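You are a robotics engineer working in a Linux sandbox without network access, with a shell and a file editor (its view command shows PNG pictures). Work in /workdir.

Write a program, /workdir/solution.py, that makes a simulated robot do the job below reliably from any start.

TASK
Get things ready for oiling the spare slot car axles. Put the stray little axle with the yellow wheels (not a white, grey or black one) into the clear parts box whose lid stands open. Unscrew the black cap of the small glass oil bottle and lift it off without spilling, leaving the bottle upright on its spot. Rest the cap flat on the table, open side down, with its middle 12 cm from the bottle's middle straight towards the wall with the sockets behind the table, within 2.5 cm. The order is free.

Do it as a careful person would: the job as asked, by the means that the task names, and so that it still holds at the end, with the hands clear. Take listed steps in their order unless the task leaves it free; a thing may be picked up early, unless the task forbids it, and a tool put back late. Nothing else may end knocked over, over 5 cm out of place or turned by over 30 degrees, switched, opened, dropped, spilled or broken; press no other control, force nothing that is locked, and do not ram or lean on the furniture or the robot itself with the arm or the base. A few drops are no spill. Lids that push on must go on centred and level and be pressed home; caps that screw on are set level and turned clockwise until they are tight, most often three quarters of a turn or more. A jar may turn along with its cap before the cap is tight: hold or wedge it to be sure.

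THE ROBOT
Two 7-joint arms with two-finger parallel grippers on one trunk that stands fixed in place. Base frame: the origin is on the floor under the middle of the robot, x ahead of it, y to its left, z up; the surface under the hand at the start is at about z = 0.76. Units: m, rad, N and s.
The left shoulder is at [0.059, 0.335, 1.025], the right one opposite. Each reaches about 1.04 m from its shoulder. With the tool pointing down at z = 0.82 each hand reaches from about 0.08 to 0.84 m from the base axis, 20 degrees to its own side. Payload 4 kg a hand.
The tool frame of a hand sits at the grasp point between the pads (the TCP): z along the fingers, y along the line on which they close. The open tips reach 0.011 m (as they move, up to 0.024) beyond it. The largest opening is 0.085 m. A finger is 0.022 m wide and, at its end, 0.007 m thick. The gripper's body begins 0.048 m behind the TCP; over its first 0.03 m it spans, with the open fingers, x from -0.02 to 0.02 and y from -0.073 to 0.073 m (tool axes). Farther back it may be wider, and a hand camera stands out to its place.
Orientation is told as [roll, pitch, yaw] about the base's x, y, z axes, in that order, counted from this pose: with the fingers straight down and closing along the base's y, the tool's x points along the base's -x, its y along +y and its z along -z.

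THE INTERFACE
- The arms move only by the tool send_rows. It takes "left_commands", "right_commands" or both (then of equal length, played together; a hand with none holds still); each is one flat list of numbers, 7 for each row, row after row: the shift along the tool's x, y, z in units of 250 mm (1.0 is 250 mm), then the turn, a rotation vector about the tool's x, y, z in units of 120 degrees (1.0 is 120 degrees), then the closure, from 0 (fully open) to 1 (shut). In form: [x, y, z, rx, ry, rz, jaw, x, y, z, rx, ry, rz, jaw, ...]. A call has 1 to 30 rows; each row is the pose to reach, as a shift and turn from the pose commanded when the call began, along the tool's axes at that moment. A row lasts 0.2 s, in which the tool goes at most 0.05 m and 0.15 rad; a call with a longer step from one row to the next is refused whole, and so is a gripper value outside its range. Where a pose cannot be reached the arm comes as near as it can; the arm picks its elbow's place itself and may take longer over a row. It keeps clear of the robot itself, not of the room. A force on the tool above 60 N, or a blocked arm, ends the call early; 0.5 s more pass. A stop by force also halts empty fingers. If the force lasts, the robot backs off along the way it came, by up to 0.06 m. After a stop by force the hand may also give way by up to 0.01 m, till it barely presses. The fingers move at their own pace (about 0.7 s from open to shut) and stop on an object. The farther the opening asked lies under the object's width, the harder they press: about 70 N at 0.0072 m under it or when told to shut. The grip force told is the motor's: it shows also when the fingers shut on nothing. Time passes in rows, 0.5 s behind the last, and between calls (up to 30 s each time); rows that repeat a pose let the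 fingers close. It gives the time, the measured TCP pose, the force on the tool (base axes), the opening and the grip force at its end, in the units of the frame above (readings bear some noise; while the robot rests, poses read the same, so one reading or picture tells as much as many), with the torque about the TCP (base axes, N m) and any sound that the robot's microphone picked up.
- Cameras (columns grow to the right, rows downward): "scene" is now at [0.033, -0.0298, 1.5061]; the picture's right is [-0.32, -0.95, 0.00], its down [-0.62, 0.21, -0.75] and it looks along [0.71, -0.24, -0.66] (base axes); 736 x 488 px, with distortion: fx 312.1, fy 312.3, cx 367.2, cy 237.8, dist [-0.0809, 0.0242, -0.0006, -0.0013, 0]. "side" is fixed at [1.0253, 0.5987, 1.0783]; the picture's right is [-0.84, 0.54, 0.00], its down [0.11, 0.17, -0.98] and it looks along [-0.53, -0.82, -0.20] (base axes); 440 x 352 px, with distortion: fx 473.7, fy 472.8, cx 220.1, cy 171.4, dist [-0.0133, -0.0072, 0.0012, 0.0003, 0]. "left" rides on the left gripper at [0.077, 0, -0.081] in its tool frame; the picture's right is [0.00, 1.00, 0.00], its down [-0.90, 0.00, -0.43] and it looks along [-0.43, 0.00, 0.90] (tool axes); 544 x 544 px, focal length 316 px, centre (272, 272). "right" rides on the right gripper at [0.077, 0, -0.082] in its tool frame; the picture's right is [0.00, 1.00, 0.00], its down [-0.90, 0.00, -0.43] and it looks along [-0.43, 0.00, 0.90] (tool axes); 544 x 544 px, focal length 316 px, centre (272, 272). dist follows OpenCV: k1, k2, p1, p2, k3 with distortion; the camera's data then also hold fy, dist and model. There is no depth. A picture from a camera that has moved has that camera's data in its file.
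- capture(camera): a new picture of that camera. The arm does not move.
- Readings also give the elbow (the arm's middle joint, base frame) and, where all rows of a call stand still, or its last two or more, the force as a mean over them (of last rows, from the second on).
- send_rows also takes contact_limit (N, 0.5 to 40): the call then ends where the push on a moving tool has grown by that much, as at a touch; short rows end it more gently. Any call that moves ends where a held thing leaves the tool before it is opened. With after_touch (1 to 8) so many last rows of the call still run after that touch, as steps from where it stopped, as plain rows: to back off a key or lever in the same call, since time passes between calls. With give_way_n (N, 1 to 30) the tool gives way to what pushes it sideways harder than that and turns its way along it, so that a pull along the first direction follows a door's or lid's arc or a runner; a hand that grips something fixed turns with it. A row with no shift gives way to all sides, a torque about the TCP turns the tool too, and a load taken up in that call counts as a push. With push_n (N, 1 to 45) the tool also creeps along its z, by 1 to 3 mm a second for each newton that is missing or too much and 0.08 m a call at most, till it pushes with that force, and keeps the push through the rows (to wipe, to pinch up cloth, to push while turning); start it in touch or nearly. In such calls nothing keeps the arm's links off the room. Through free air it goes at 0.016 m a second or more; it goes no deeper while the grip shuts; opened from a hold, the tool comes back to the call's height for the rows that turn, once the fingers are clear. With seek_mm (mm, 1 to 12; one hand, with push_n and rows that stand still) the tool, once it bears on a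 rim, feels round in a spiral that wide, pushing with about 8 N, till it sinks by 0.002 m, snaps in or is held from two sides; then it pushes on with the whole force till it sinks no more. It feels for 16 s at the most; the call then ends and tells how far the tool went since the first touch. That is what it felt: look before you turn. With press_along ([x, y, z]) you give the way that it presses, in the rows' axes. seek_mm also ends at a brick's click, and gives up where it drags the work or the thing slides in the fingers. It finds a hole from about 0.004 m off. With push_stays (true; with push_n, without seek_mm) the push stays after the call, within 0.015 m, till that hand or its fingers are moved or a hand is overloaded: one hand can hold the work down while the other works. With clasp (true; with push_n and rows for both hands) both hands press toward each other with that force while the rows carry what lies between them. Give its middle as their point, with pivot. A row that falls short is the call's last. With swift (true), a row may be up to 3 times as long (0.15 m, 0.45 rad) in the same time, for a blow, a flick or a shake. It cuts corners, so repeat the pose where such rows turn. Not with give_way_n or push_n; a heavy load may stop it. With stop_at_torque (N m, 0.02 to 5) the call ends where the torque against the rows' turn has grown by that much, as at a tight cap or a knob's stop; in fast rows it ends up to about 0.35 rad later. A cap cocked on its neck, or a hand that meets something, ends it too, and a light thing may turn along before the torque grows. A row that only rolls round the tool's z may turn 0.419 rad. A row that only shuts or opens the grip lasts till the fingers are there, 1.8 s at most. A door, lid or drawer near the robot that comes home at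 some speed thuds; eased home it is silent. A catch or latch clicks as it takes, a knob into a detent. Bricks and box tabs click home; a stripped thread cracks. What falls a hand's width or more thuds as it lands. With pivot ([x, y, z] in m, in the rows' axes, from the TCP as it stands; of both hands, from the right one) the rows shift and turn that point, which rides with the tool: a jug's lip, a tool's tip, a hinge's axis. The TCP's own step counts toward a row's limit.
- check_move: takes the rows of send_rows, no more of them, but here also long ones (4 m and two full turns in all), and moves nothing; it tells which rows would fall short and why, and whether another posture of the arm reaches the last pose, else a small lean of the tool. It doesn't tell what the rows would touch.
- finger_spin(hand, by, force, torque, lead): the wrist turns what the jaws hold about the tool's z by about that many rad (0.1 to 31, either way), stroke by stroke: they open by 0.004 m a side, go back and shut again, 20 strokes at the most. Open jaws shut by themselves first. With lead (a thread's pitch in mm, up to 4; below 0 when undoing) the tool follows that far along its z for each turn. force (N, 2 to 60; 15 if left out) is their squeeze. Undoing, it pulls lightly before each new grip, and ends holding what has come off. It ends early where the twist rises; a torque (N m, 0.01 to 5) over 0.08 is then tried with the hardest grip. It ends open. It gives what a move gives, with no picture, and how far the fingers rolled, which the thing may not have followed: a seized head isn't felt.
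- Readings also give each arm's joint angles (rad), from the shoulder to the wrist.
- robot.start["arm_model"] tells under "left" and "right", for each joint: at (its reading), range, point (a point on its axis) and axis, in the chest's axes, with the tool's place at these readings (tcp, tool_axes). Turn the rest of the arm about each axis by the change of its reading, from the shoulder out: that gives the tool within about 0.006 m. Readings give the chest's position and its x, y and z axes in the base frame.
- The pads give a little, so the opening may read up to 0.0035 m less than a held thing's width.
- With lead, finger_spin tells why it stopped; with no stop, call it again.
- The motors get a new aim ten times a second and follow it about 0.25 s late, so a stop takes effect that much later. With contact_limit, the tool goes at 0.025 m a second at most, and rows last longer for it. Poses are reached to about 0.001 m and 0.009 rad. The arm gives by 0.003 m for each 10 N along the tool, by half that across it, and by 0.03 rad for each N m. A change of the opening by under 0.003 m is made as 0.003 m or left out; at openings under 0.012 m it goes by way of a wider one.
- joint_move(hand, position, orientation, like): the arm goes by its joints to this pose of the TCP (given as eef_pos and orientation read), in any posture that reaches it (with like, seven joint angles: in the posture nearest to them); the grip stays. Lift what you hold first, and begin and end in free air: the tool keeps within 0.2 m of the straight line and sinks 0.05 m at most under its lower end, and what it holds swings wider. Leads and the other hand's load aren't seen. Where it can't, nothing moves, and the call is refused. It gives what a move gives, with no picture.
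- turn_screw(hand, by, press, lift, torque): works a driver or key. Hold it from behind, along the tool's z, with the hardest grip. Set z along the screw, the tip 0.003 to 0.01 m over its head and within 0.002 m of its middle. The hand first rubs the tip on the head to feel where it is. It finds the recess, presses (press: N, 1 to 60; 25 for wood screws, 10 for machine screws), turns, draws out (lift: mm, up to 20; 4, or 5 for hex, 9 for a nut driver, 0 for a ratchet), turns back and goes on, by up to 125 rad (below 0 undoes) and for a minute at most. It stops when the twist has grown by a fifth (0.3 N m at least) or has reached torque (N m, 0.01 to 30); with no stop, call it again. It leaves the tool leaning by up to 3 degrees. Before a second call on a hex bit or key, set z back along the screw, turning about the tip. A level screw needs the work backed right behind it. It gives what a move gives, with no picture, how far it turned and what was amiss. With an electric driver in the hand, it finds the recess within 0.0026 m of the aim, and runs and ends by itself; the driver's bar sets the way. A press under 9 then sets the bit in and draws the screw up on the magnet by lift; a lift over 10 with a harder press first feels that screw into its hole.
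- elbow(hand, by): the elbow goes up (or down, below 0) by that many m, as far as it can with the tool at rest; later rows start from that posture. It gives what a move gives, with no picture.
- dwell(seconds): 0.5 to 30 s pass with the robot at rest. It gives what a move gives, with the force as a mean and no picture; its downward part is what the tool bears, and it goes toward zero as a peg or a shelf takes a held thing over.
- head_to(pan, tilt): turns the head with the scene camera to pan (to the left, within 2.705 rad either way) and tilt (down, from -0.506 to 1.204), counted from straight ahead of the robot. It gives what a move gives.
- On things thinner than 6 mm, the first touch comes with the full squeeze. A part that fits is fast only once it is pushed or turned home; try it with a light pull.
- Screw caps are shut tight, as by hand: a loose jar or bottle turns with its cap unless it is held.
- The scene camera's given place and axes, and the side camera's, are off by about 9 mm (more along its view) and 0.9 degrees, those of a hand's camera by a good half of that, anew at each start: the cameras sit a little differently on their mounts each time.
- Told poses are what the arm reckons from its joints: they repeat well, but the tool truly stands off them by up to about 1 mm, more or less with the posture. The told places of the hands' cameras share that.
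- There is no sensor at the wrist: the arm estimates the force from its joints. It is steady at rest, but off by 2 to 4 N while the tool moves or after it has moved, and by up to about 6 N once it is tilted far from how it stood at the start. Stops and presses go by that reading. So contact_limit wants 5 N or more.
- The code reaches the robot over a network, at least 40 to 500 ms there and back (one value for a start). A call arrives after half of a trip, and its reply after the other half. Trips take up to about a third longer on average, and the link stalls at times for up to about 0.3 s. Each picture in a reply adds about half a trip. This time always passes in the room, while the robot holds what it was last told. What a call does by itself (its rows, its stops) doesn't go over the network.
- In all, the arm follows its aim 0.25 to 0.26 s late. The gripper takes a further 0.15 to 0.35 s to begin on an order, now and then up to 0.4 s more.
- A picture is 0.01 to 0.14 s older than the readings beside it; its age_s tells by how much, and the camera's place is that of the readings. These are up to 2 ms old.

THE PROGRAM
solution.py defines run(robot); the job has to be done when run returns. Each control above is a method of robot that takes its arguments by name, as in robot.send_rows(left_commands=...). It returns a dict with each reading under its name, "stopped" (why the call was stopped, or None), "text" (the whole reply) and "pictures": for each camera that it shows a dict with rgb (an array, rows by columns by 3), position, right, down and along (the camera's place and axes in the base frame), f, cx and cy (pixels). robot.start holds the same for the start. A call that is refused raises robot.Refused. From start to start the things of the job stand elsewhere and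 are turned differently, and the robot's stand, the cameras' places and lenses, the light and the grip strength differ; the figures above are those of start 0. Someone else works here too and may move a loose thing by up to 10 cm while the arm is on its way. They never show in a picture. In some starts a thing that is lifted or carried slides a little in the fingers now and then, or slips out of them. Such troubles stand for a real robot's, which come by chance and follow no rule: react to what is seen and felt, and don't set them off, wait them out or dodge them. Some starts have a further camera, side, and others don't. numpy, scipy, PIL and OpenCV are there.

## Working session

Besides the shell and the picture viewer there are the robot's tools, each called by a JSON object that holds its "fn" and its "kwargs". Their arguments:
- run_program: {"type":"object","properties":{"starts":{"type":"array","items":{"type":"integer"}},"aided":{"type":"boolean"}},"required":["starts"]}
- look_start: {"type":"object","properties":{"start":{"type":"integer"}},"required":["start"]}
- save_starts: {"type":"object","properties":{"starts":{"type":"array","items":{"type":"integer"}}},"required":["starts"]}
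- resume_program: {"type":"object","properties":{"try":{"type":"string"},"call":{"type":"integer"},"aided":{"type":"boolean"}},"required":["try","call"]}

Start 0 reads:
time_s: 0.0
left_eef_pos: [0.5127, 0.181, 1.0476]
left_orientation: [0.0, 0.0, 0.0]
left_contact_force: [0.0, 0.0, 0.0]
left_moment: [0.0, 0.0, 0.0]
left_opening: 0.085
left_finger_force: 0.1
left_joint angles: [-0.164, 0.531, -0.827, 1.316, 0.384, 1.457, 2.506]
left_elbow: [0.265, 0.3709, 1.39]
right_eef_pos: [0.5043, -0.201, 1.0511]
right_orientation: [0.0, -0.002, 0.002]
right_contact_force: [0.0, 0.0, 0.0]
right_moment: [0.0, 0.0, 0.0]
right_opening: 0.085
right_finger_force: 0.1
right_joint angles: [-0.264, 0.52, -0.92, 1.356, 0.41, 1.461, 2.51]
right_elbow: [0.2561, -0.3909, 1.392]
chest position: [-0.0, -0.0, 1.0249]
chest axes: [[1.0, -0.0002, 0.0], [0.0002, 1.0, 0.0], [0.0, 0.0, 1.0]]
head pan, tilt: [-0.323, 0.717]
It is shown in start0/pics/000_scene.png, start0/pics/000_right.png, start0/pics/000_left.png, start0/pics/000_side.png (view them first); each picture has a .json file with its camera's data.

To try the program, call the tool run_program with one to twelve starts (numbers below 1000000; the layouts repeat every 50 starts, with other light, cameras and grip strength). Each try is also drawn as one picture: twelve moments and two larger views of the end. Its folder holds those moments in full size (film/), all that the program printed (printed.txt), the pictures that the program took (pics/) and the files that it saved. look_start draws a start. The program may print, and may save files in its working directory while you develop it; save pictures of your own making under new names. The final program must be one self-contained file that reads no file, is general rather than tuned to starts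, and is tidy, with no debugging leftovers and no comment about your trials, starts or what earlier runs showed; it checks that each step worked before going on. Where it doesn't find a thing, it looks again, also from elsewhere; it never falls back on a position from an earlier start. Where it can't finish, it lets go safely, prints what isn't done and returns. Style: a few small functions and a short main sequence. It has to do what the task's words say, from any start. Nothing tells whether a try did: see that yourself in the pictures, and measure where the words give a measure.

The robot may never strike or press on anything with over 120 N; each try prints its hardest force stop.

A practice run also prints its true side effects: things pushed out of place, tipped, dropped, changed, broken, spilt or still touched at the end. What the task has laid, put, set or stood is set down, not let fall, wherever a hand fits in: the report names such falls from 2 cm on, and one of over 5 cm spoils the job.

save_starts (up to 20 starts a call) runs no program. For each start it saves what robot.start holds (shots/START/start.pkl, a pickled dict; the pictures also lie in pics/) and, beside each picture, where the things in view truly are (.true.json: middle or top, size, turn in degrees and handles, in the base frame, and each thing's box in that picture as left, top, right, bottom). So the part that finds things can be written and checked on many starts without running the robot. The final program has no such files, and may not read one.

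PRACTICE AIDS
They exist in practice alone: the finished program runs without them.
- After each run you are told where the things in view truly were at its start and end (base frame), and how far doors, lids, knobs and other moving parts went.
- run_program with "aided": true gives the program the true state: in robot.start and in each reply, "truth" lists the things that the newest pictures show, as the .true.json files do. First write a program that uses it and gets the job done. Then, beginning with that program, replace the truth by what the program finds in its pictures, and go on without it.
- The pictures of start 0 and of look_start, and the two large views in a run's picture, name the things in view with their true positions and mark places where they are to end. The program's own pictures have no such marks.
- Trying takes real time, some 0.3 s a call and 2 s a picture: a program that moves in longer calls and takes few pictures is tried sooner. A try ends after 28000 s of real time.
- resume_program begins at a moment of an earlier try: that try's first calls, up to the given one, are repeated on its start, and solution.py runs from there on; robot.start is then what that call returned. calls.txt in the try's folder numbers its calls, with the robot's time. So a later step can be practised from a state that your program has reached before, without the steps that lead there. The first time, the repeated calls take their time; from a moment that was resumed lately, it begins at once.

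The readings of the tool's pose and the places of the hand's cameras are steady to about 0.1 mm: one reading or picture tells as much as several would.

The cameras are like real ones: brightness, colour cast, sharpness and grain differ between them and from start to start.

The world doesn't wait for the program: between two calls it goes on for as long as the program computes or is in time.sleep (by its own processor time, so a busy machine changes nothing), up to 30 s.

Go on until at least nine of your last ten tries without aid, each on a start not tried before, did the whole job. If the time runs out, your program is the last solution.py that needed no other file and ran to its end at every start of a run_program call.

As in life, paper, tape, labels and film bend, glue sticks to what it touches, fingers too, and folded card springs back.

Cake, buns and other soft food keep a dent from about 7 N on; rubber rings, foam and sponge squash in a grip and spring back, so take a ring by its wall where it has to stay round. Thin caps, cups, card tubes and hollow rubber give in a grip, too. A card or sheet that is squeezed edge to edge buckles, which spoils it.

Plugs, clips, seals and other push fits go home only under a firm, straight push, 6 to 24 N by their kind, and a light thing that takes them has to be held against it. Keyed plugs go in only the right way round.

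```bash
cd /workdir; ls -laR . | head -50; cat start0/pics/*.json; nproc; free -g; python3 -V
```

```text
.:
total 16
drwxr-xr-x  4 agent agent 4096 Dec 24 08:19 .
drwxr-xr-x 22 root  root  4096 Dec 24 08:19 ..
drwxr-xr-x  2 agent agent 4096 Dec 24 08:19 pics
drwxr-xr-x  3 agent agent 4096 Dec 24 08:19 start0

./pics:
total 8
drwxr-xr-x 2 agent agent 4096 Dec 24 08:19 .
drwxr-xr-x 4 agent agent 4096 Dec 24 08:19 ..

./start0:
total 12
drwxr-xr-x 3 agent agent 4096 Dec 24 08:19 .
drwxr-xr-x 4 agent agent 4096 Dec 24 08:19 ..
drwxr-xr-x 2 agent agent 4096 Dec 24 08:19 pics

./start0/pics:
total 1464
drwxr-xr-x 2 agent agent   4096 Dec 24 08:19 .
drwxr-xr-x 3 agent agent   4096 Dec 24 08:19 ..
-rw-r--r-- 1 agent agent    196 Jan  1  1970 000_left.json
-rw-r--r-- 1 agent agent 397784 Jan  1  1970 000_left.png
-rw-r--r-- 1 agent agent    197 Jan  1  1970 000_right.json
-rw-r--r-- 1 agent agent 357724 Jan  1  1970 000_right.png
-rw-r--r-- 1 agent agent    279 Jan  1  1970 000_scene.json
-rw-r--r-- 1 agent agent 463122 Jan  1  1970 000_scene.png
-rw-r--r-- 1 agent agent    275 Jan  1  1970 000_side.json
-rw-r--r-- 1 agent agent 242615 Jan  1  1970 000_side.png
{"position": [0.4357, 0.1811, 1.1299], "right": [-0.0003, 1.0, 0.0009], "down": [0.9021, -0.0001, 0.4316], "along": [0.4316, 0.0009, -0.9021], "f": 316.2, "cx": 272.0, "cy": 272.0, "age_s": 0.136}{"position": [0.4279, -0.2011, 1.1324], "right": [-0.0021, 1.0, -0.0001], "down": [0.9017, 0.0019, 0.4325], "along": [0.4325, 0.0009, -0.9017], "f": 316.2, "cx": 272.0, "cy": 272.0, "age_s": 0.137}{"position": [0.033, -0.0298, 1.5061], "right": [-0.3174, -0.9483, 0.0], "down": [-0.6232, 0.2086, -0.7537], "along": [0.7147, -0.2393, -0.6572], "f": 312.1, "cx": 367.2, "cy": 237.8, "fy": 312.3, "dist": [-0.0809, 0.0242, -0.0006, -0.0013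, 0], "model": "radial", "age_s": 0.125}{"position": [1.0253, 0.5987, 1.0783], "right": [-0.8397, 0.5431, 0.0], "down": [0.107, 0.1654, -0.9804], "along": [-0.5325, -0.8232, -0.197], "f": 473.7, "cx": 220.1, "cy": 171.4, "fy": 472.8, "dist": [-0.0133, -0.0072, 0.0012, 0.0003, 0], "model": "radial", "age_s": 0.134}2
               total        used        free      shared  buff/cache   available
Mem:               3           0           3           0           0           3
Swap:              0           0           0
Python 3.13.15
```

View /workdir/start0/pics/000_scene.png

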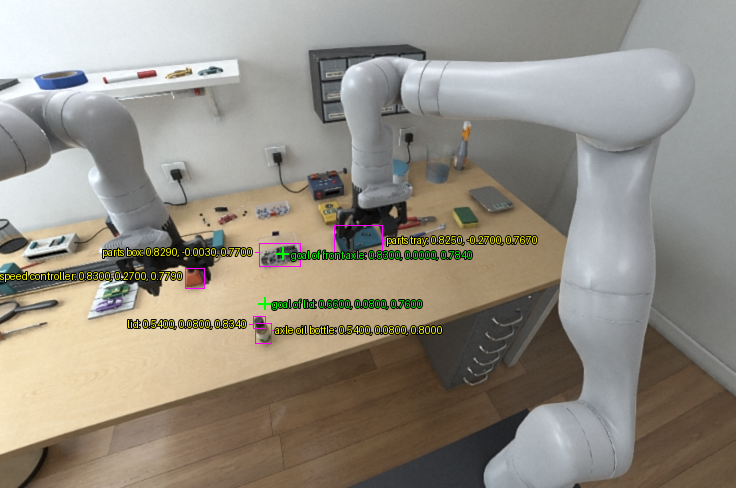

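View /workdir/start0/pics/000_right.png

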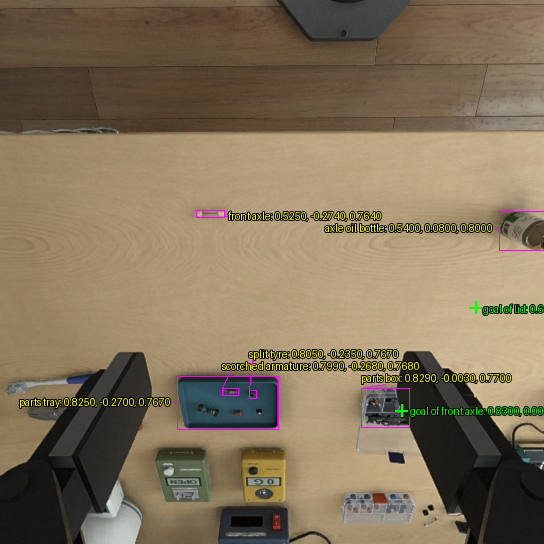

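View /workdir/start0/pics/000_left.png

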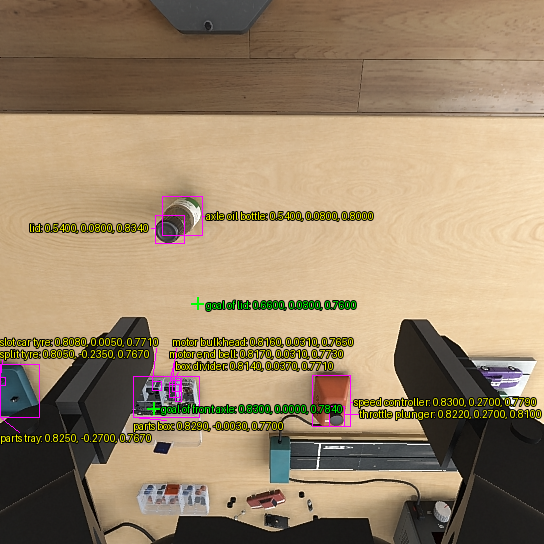

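View /workdir/start0/pics/000_side.png

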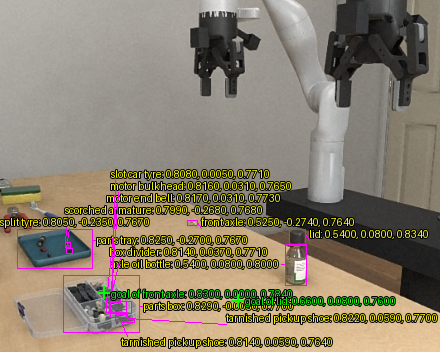

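{"fn": "save_starts", "kwargs": {"starts": [0,1,2,3,4,5,6,7,8,9,10,11,12,13,14,15,16,17,18,19]}}

```text
shots/0: start.pkl, pics/000_scene.true.json, pics/000_right.true.json, pics/000_left.true.json, pics/000_side.true.json
shots/1: start.pkl, pics/000_scene.true.json, pics/000_right.true.json, pics/000_left.true.json, pics/000_side.true.json
shots/2: start.pkl, pics/000_scene.true.json, pics/000_right.true.json, pics/000_left.true.json, pics/000_side.true.json
shots/3: start.pkl, pics/000_scene.true.json, pics/000_right.true.json, pics/000_left.true.json, pics/000_side.true.json
shots/4: start.pkl, pics/000_scene.true.json, pics/000_right.true.json, pics/000_left.true.json, pics/000_side.true.json
shots/5: start.pkl, pics/000_scene.true.json, pics/000_right.true.json, pics/000_left.true.json, pics/000_side.true.json
shots/6: start.pkl, pics/000_scene.true.json, pics/000_right.true.json, pics/000_left.true.json, pics/000_side.true.json
shots/7: start.pkl, pics/000_scene.true.json, pics/000_right.true.json, pics/000_left.true.json, pics/000_side.true.json
shots/8: start.pkl, pics/000_scene.true.json, pics/000_right.true.json, pics/000_left.true.json, pics/000_side.true.json
shots/9: start.pkl, pics/000_scene.true.json, pics/000_right.true.json, pics/000_left.true.json, pics/000_side.true.json
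shots/10: start.pkl, pics/000_scene.true.json, pics/000_right.true.json, pics/000_left.true.json, pics/000_side.true.json
shots/11: start.pkl, pics/000_scene.true.json, pics/000_right.true.json, pics/000_left.true.json, pics/000_side.true.json
shots/12: start.pkl, pics/000_scene.true.json, pics/000_right.true.json, pics/000_left.true.json, pics/000_side.true.json
shots/13: start.pkl, pics/000_scene.true.json, pics/000_right.true.json, pics/000_left.true.json, pics/000_side.true.json
shots/14: start.pkl, pics/000_scene.true.json, pics/000_right.true.json, pics/000_left.true.json, pics/000_side.true.json
shots/15: start.pkl, pics/000_scene.true.json, pics/000_right.true.json, pics/000_left.true.json, pics/000_side.true.json
shots/16: start.pkl, pics/000_scene.true.json, pics/000_right.true.json, pics/000_left.true.json, pics/000_side.true.json
shots/17: start.pkl, pics/000_scene.true.json, pics/000_right.true.json, pics/000_left.true.json, pics/000_side.true.json
shots/18: start.pkl, pics/000_scene.true.json, pics/000_right.true.json, pics/000_left.true.json, pics/000_side.true.json
shots/19: start.pkl, pics/000_scene.true.json, pics/000_right.true.json, pics/000_left.true.json, pics/000_side.true.json
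```

```bash
cd /workdir; ls shots/0 shots/0/pics; cat shots/0/pics/000_right.true.json; echo; cat shots/0/pics/000_side.true.json; python3 -c "
import pickle
d=pickle.load(open('shots/0/start.pkl','rb'))
for k,v in d.items():
    if k=='pictures':
        for c,p in v.items(): print(c,{a:(b.shape if a=='rgb' else b) for a,b in p.items()})
    else: print(repr(k),':',v)
"
```

```text
shots/0:
pics
start.pkl

shots/0/pics:
000_left.json
000_left.png
000_left.true.json
000_right.json
000_right.png
000_right.true.json
000_scene.json
000_scene.png
000_scene.true.json
000_side.json
000_side.png
000_side.true.json
{"time_s": 0.0, "things": [{"name": "front axle", "centre": [0.525, -0.274, 0.764], "size": [0.032, 0.008, 0.008], "yaw": 90.0, "tilt": 15, "foot_top_z": [0.759, 0.768], "box": [196, 210, 224, 217]}, {"name": "parts box", "centre": [0.829, -0.003, 0.77], "size": [0.135, 0.066, 0.021], "yaw": -90.0, "tilt": 0, "foot_top_z": [0.76, 0.781], "box": [361, 388, 409, 427]}, {"name": "axle oil bottle", "centre": [0.54, 0.08, 0.8], "size": [0.032, 0.032, 0.08], "yaw": -90.0, "tilt": 0, "foot_top_z": [0.76, 0.84], "box": [499, 211, 544, 250]}, {"name": "lid", "centre": [0.54, 0.08, 0.834], "size": [0.024, 0.024, 0.018], "yaw": -90.0, "tilt": 0, "foot_top_z": [0.825, 0.843]}, {"name": "work table front strip", "top": [0.575, 0.0, 0.76], "size": [1.8, 0.24], "yaw": -90.0}, {"name": "throttle plunger", "centre": [0.822, 0.27, 0.81], "handles": [[0.822, 0.27, 0.819]], "moves": "slides", "axis": [0.0, 0.0, -1.0], "now": -0.0, "shut_open": [0.0, 0.013]}, {"name": "scorched armature", "centre": [0.799, -0.268, 0.768], "size": [0.023, 0.009, 0.009], "yaw": -98.0, "tilt": 15, "foot_top_z": [0.763, 0.773], "box": [222, 388, 238, 395]}, {"name": "split tyre", "centre": [0.805, -0.235, 0.767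], "size": [0.011, 0.011, 0.006], "yaw": -90.0, "tilt": 0, "foot_top_z": [0.764, 0.77], "box": [249, 390, 256, 398]}, {"name": "speed controller", "centre": [0.83, 0.27, 0.779], "size": [0.052, 0.084, 0.038], "yaw": -90.0, "tilt": 0, "foot_top_z": [0.76, 0.798]}, {"name": "tarnished pickup shoe", "centre": [0.814, 0.059, 0.764], "size": [0.018, 0.004, 0.004], "yaw": -6.0, "tilt": 43, "foot_top_z": [0.76, 0.768]}, {"name": "tarnished pickup shoe", "centre": [0.822, 0.059, 0.77], "size": [0.018, 0.004, 0.004], "yaw": -1.0, "tilt": 57, "foot_top_z": [0.763, 0.778]}, {"name": "box divider", "centre": [0.814, 0.037, 0.771], "size": [0.001, 0.03, 0.019], "yaw": -90.0, "tilt": 0, "foot_top_z": [0.761, 0.781]}, {"name": "parts tray", "centre": [0.825, -0.27, 0.767], "size": [0.15, 0.1, 0.014], "yaw": -90.0, "tilt": 0, "foot_top_z": [0.76, 0.774], "box": [177, 376, 278, 429]}, {"name": "motor end bell", "centre": [0.817, 0.031, 0.773], "size": [0.011, 0.022, 0.007], "yaw": -87.0, "tilt": 0, "foot_top_z": [0.77, 0.777]}, {"name": "motor bulkhead", "centre": [0.816, 0.031, 0.765], "size": [0.021, 0.011, 0.009], "yaw": -3.0, "tilt": 0, "foot_top_z": [0.761, 0.77]}, {"name": "slot car tyre", "centre": [0.808, 0.005, 0.771], "size": [0.011, 0.011, 0.006], "yaw": -75.0, "tilt": 5, "foot_top_z": [0.767, 0.774]}]}
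{"time_s": 0.0, "things": [{"name": "front axle", "centre": [0.525, -0.274, 0.764], "size": [0.032, 0.008, 0.008], "yaw": 90.0, "tilt": 15, "foot_top_z": [0.759, 0.768], "box": [187, 220, 197, 225]}, {"name": "parts box", "centre": [0.829, -0.003, 0.77], "size": [0.135, 0.066, 0.021], "yaw": -90.0, "tilt": 0, "foot_top_z": [0.76, 0.781], "box": [63, 275, 139, 332]}, {"name": "axle oil bottle", "centre": [0.54, 0.08, 0.8], "size": [0.032, 0.032, 0.08], "yaw": -90.0, "tilt": 0, "foot_top_z": [0.76, 0.84], "box": [285, 244, 306, 285]}, {"name": "lid", "centre": [0.54, 0.08, 0.834], "size": [0.024, 0.024, 0.018], "yaw": -90.0, "tilt": 0, "foot_top_z": [0.825, 0.843], "box": [289, 229, 305, 245]}, {"name": "work table front strip", "top": [0.575, 0.0, 0.76], "size": [1.8, 0.24], "yaw": -90.0}, {"name": "throttle plunger", "centre": [0.822, 0.27, 0.81], "handles": [[0.822, 0.27, 0.819]], "moves": "slides", "axis": [0.0, 0.0, -1.0], "now": -0.0, "shut_open": [0.0, 0.013]}, {"name": "scorched armature", "centre": [0.799, -0.268, 0.768], "size": [0.023, 0.009, 0.009], "yaw": -98.0, "tilt": 15, "foot_top_z": [0.763, 0.773], "box": [65, 242, 70, 247]}, {"name": "split tyre", "centre": [0.805, -0.235, 0.767], "size": [0.011, 0.011, 0.006], "yaw": -90.0, "tilt": 0, "foot_top_z": [0.764, 0.77], "box": [66, 248, 72, 253]}, {"name": "speed controller", "centre": [0.83, 0.27, 0.779], "size": [0.052, 0.084, 0.038], "yaw": -90.0, "tilt": 0, "foot_top_z": [0.76, 0.798]}, {"name": "tarnished pickup shoe", "centre": [0.814, 0.059, 0.764], "size": [0.018, 0.004, 0.004], "yaw": -6.0, "tilt": 43, "foot_top_z": [0.76, 0.768], "box": [121, 319, 134, 322]}, {"name": "tarnished pickup shoe", "centre": [0.822, 0.059, 0.77], "size": [0.018, 0.004, 0.004], "yaw": -1.0, "tilt": 57, "foot_top_z": [0.763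, 0.778], "box": [115, 314, 127, 321]}, {"name": "box divider", "centre": [0.814, 0.037, 0.771], "size": [0.001, 0.03, 0.019], "yaw": -90.0, "tilt": 0, "foot_top_z": [0.761, 0.781], "box": [109, 301, 131, 313]}, {"name": "parts tray", "centre": [0.825, -0.27, 0.767], "size": [0.15, 0.1, 0.014], "yaw": -90.0, "tilt": 0, "foot_top_z": [0.76, 0.774], "box": [17, 229, 92, 268]}, {"name": "motor end bell", "centre": [0.817, 0.031, 0.773], "size": [0.011, 0.022, 0.007], "yaw": -87.0, "tilt": 0, "foot_top_z": [0.77, 0.777], "box": [106, 301, 126, 312]}, {"name": "motor bulkhead", "centre": [0.816, 0.031, 0.765], "size": [0.021, 0.011, 0.009], "yaw": -3.0, "tilt": 0, "foot_top_z": [0.761, 0.77], "box": [110, 309, 126, 317]}, {"name": "slot car tyre", "centre": [0.808, 0.005, 0.771], "size": [0.011, 0.011, 0.006], "yaw": -75.0, "tilt": 5, "foot_top_z": [0.767, 0.774], "box": [111, 295, 120, 302]}]}'stopped' : None
'text' : time_s: 0.0
left_eef_pos: [0.5127, 0.181, 1.0476]
left_orientation: [0.0, 0.0, 0.0]
left_contact_force: [0.0, 0.0, 0.0]
left_moment: [0.0, 0.0, 0.0]
left_opening: 0.085
left_finger_force: 0.1
left_joint angles: [-0.164, 0.531, -0.827, 1.316, 0.384, 1.457, 2.506]
left_elbow: [0.265, 0.3709, 1.39]
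right_eef_pos: [0.5043, -0.201, 1.0511]
right_orientation: [0.0, -0.002, 0.002]
right_contact_force: [0.0, 0.0, 0.0]
right_moment: [0.0, 0.0, 0.0]
right_opening: 0.085
right_finger_force: 0.1
right_joint angles: [-0.264, 0.52, -0.92, 1.356, 0.41, 1.461, 2.51]
right_elbow: [0.2561, -0.3909, 1.392]
chest position: [-0.0, -0.0, 1.0249]
chest axes: [[1.0, -0.0002, 0.0], [0.0002, 1.0, 0.0], [0.0, 0.0, 1.0]]
head pan, tilt: [-0.323, 0.717]
'time_s' : 0.0
'left_eef_pos' : [0.5127, 0.181, 1.0476]
'left_orientation' : [0.0, 0.0, 0.0]
'left_contact_force' : [0.0, 0.0, 0.0]
'left_moment' : [0.0, 0.0, 0.0]
'left_opening' : 0.085
'left_finger_force' : 0.1
'left_joint angles' : [-0.164, 0.531, -0.827, 1.316, 0.384, 1.457, 2.506]
'left_elbow' : [0.265, 0.3709, 1.39]
'right_eef_pos' : [0.5043, -0.201, 1.0511]
'right_orientation' : [0.0, -0.002, 0.002]
'right_contact_force' : [0.0, 0.0, 0.0]
'right_moment' : [0.0, 0.0, 0.0]
'right_opening' : 0.085
'right_finger_force' : 0.1
'right_joint angles' : [-0.264, 0.52, -0.92, 1.356, 0.41, 1.461, 2.51]
'right_elbow' : [0.2561, -0.3909, 1.392]
'chest position' : [-0.0, -0.0, 1.0249]
'chest axes' : [[1.0, -0.0002, 0.0], [0.0002, 1.0, 0.0], [0.0, 0.0, 1.0]]
'head pan, tilt' : [-0.323, 0.717]
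scene {'position': array([ 0.033 , -0.0298,  1.5061]), 'right': array([-0.3174, -0.9483,  0.    ]), 'down': array([-0.6232,  0.2086, -0.7537]), 'along': array([ 0.7147, -0.2393, -0.6572]), 'f': 312.1, 'cx': 367.2, 'cy': 237.8, 'fy': 312.3, 'dist': array([-0.0809,  0.0242, -0.0006, -0.0013,  0.    ]), 'model': 'radial', 'age_s': 0.125, 'rgb': (488, 736, 3)}
right {'position': array([ 0.4279, -0.2011,  1.1324]), 'right': array([-2.1e-03,  1.0e+00, -1.0e-04]), 'down': array([0.9017, 0.0019, 0.4325]), 'along': array([ 4.325e-01,  9.000e-04, -9.017e-01]), 'f': 316.2, 'cx': 272.0, 'cy': 272.0, 'age_s': 0.137, 'rgb': (544, 544, 3)}
left {'position': array([0.4357, 0.1811, 1.1299]), 'right': array([-3.e-04,  1.e+00,  9.e-04]), 'down': array([ 9.021e-01, -1.000e-04,  4.316e-01]), 'along': array([ 4.316e-01,  9.000e-04, -9.021e-01]), 'f': 316.2, 'cx': 272.0, 'cy': 272.0, 'age_s': 0.136, 'rgb': (544, 544, 3)}
side {'position': array([1.0253, 0.5987, 1.0783]), 'right': array([-0.8397,  0.5431,  0.    ]), 'down': array([ 0.107 ,  0.1654, -0.9804]), 'along': array([-0.5325, -0.8232, -0.197 ]), 'f': 473.7, 'cx': 220.1, 'cy': 171.4, 'fy': 472.8, 'dist': array([-0.0133, -0.0072,  0.0012,  0.0003,  0.    ]), 'model': 'radial', 'age_s': 0.134, 'rgb': (352, 440, 3)}
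'arm_model' : {'left': {'at': [-0.16424, 0.52971, -0.82781, 1.31563, 0.38467, 1.45718, 2.50577], 'range': [[-3.05433, 3.05433], [-2.19911, 2.19911], [-3.05433, 3.05433], [0.03491, 2.53073], [-3.05433, 3.05433], [-2.04204, 2.04204], [-3.05433, 3.05433]], 'point': [[0.06, 0.33, -0.1284], [0.0591, 0.3353, 0.0], [0.163, 0.359, 0.1815], [0.2646, 0.3714, 0.3655], [0.4279, 0.2436, 0.3443], [0.5125, 0.181, 0.3323], [0.5125, 0.1809, 0.1648]], 'axis': [[0.0, 0.0, -1.0], [-0.1635, 0.9865, 0.0], [0.4986, 0.0826, 0.8629], [0.5163, 0.7713, -0.3721], [0.7996, -0.5898, -0.1131], [0.5937, 0.8047, 0.0008], [0.0007, 0.0005, -1.0]], 'slides': [False, False, False, False, False, False, False], 'tcp': [0.5126, 0.181, 0.0228], 'tool_axes': [[-1.0, -0.0002, -0.0007], [-0.0002, 1.0, 0.0005], [0.0007, 0.0005, -1.0]]}, 'right': {'at': [-0.26354, 0.52028, -0.92031, 1.35542, 0.4105, 1.46119, 2.50943], 'range': [[-3.05433, 3.05433], [-2.19911, 2.19911], [-3.05433, 3.05433], [0.03491, 2.53073], [-3.05433, 3.05433], [-2.04204, 2.04204], [-3.05433, 3.05433]], 'point': [[0.06, -0.33, -0.1284], [0.0586, -0.3352, 0.0], [0.1579, -0.3686, 0.1825], [0.2556, -0.391, 0.3676], [0.4193, -0.2633, 0.3475], [0.504, -0.2007, 0.336], [0.5041, -0.2007, 0.1685]], 'axis': [[0.0, 0.0, 1.0], [0.2605, 0.9655, 0.0], [-0.4799, 0.1295, -0.8677], [-0.5089, 0.7646, 0.3955], [-0.8007, -0.5891, 0.1087], [-0.5927, 0.8054, -0.0013], [-0.0014, 0.0005, 1.0]], 'slides': [False, False, False, False, False, False, False], 'tcp': [0.5043, -0.2008, 0.0265], 'tool_axes': [[-1.0, -0.0022, -0.0014], [-0.0022, 1.0, -0.0005], [0.0014, -0.0005, -1.0]]}}
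```

{"fn": "save_starts", "kwargs": {"starts": [20,21,22,23,24,25,26,27,28,29,30,31,32,33,34,35,36,37,38,39]}}

```text
shots/20: start.pkl, pics/000_scene.true.json, pics/000_right.true.json, pics/000_left.true.json, pics/000_side.true.json
shots/21: start.pkl, pics/000_scene.true.json, pics/000_right.true.json, pics/000_left.true.json, pics/000_side.true.json
shots/22: start.pkl, pics/000_scene.true.json, pics/000_right.true.json, pics/000_left.true.json, pics/000_side.true.json
shots/23: start.pkl, pics/000_scene.true.json, pics/000_right.true.json, pics/000_left.true.json, pics/000_side.true.json
shots/24: start.pkl, pics/000_scene.true.json, pics/000_right.true.json, pics/000_left.true.json, pics/000_side.true.json
shots/25: start.pkl, pics/000_scene.true.json, pics/000_right.true.json, pics/000_left.true.json, pics/000_side.true.json
shots/26: start.pkl, pics/000_scene.true.json, pics/000_right.true.json, pics/000_left.true.json, pics/000_side.true.json
shots/27: start.pkl, pics/000_scene.true.json, pics/000_right.true.json, pics/000_left.true.json, pics/000_side.true.json
shots/28: start.pkl, pics/000_scene.true.json, pics/000_right.true.json, pics/000_left.true.json, pics/000_side.true.json
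shots/29: start.pkl, pics/000_scene.true.json, pics/000_right.true.json, pics/000_left.true.json, pics/000_side.true.json
shots/30: start.pkl, pics/000_scene.true.json, pics/000_right.true.json, pics/000_left.true.json, pics/000_side.true.json
shots/31: start.pkl, pics/000_scene.true.json, pics/000_right.true.json, pics/000_left.true.json, pics/000_side.true.json
shots/32: start.pkl, pics/000_scene.true.json, pics/000_right.true.json, pics/000_left.true.json, pics/000_side.true.json
shots/33: start.pkl, pics/000_scene.true.json, pics/000_right.true.json, pics/000_left.true.json, pics/000_side.true.json
shots/34: start.pkl, pics/000_scene.true.json, pics/000_right.true.json, pics/000_left.true.json, pics/000_side.true.json
shots/35: start.pkl, pics/000_scene.true.json, pics/000_right.true.json, pics/000_left.true.json, pics/000_side.true.json
shots/36: start.pkl, pics/000_scene.true.json, pics/000_right.true.json, pics/000_left.true.json, pics/000_side.true.json
shots/37: start.pkl, pics/000_scene.true.json, pics/000_right.true.json, pics/000_left.true.json, pics/000_side.true.json
shots/38: start.pkl, pics/000_scene.true.json, pics/000_right.true.json, pics/000_left.true.json, pics/000_side.true.json
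shots/39: start.pkl, pics/000_scene.true.json, pics/000_right.true.json, pics/000_left.true.json, pics/000_side.true.json
```

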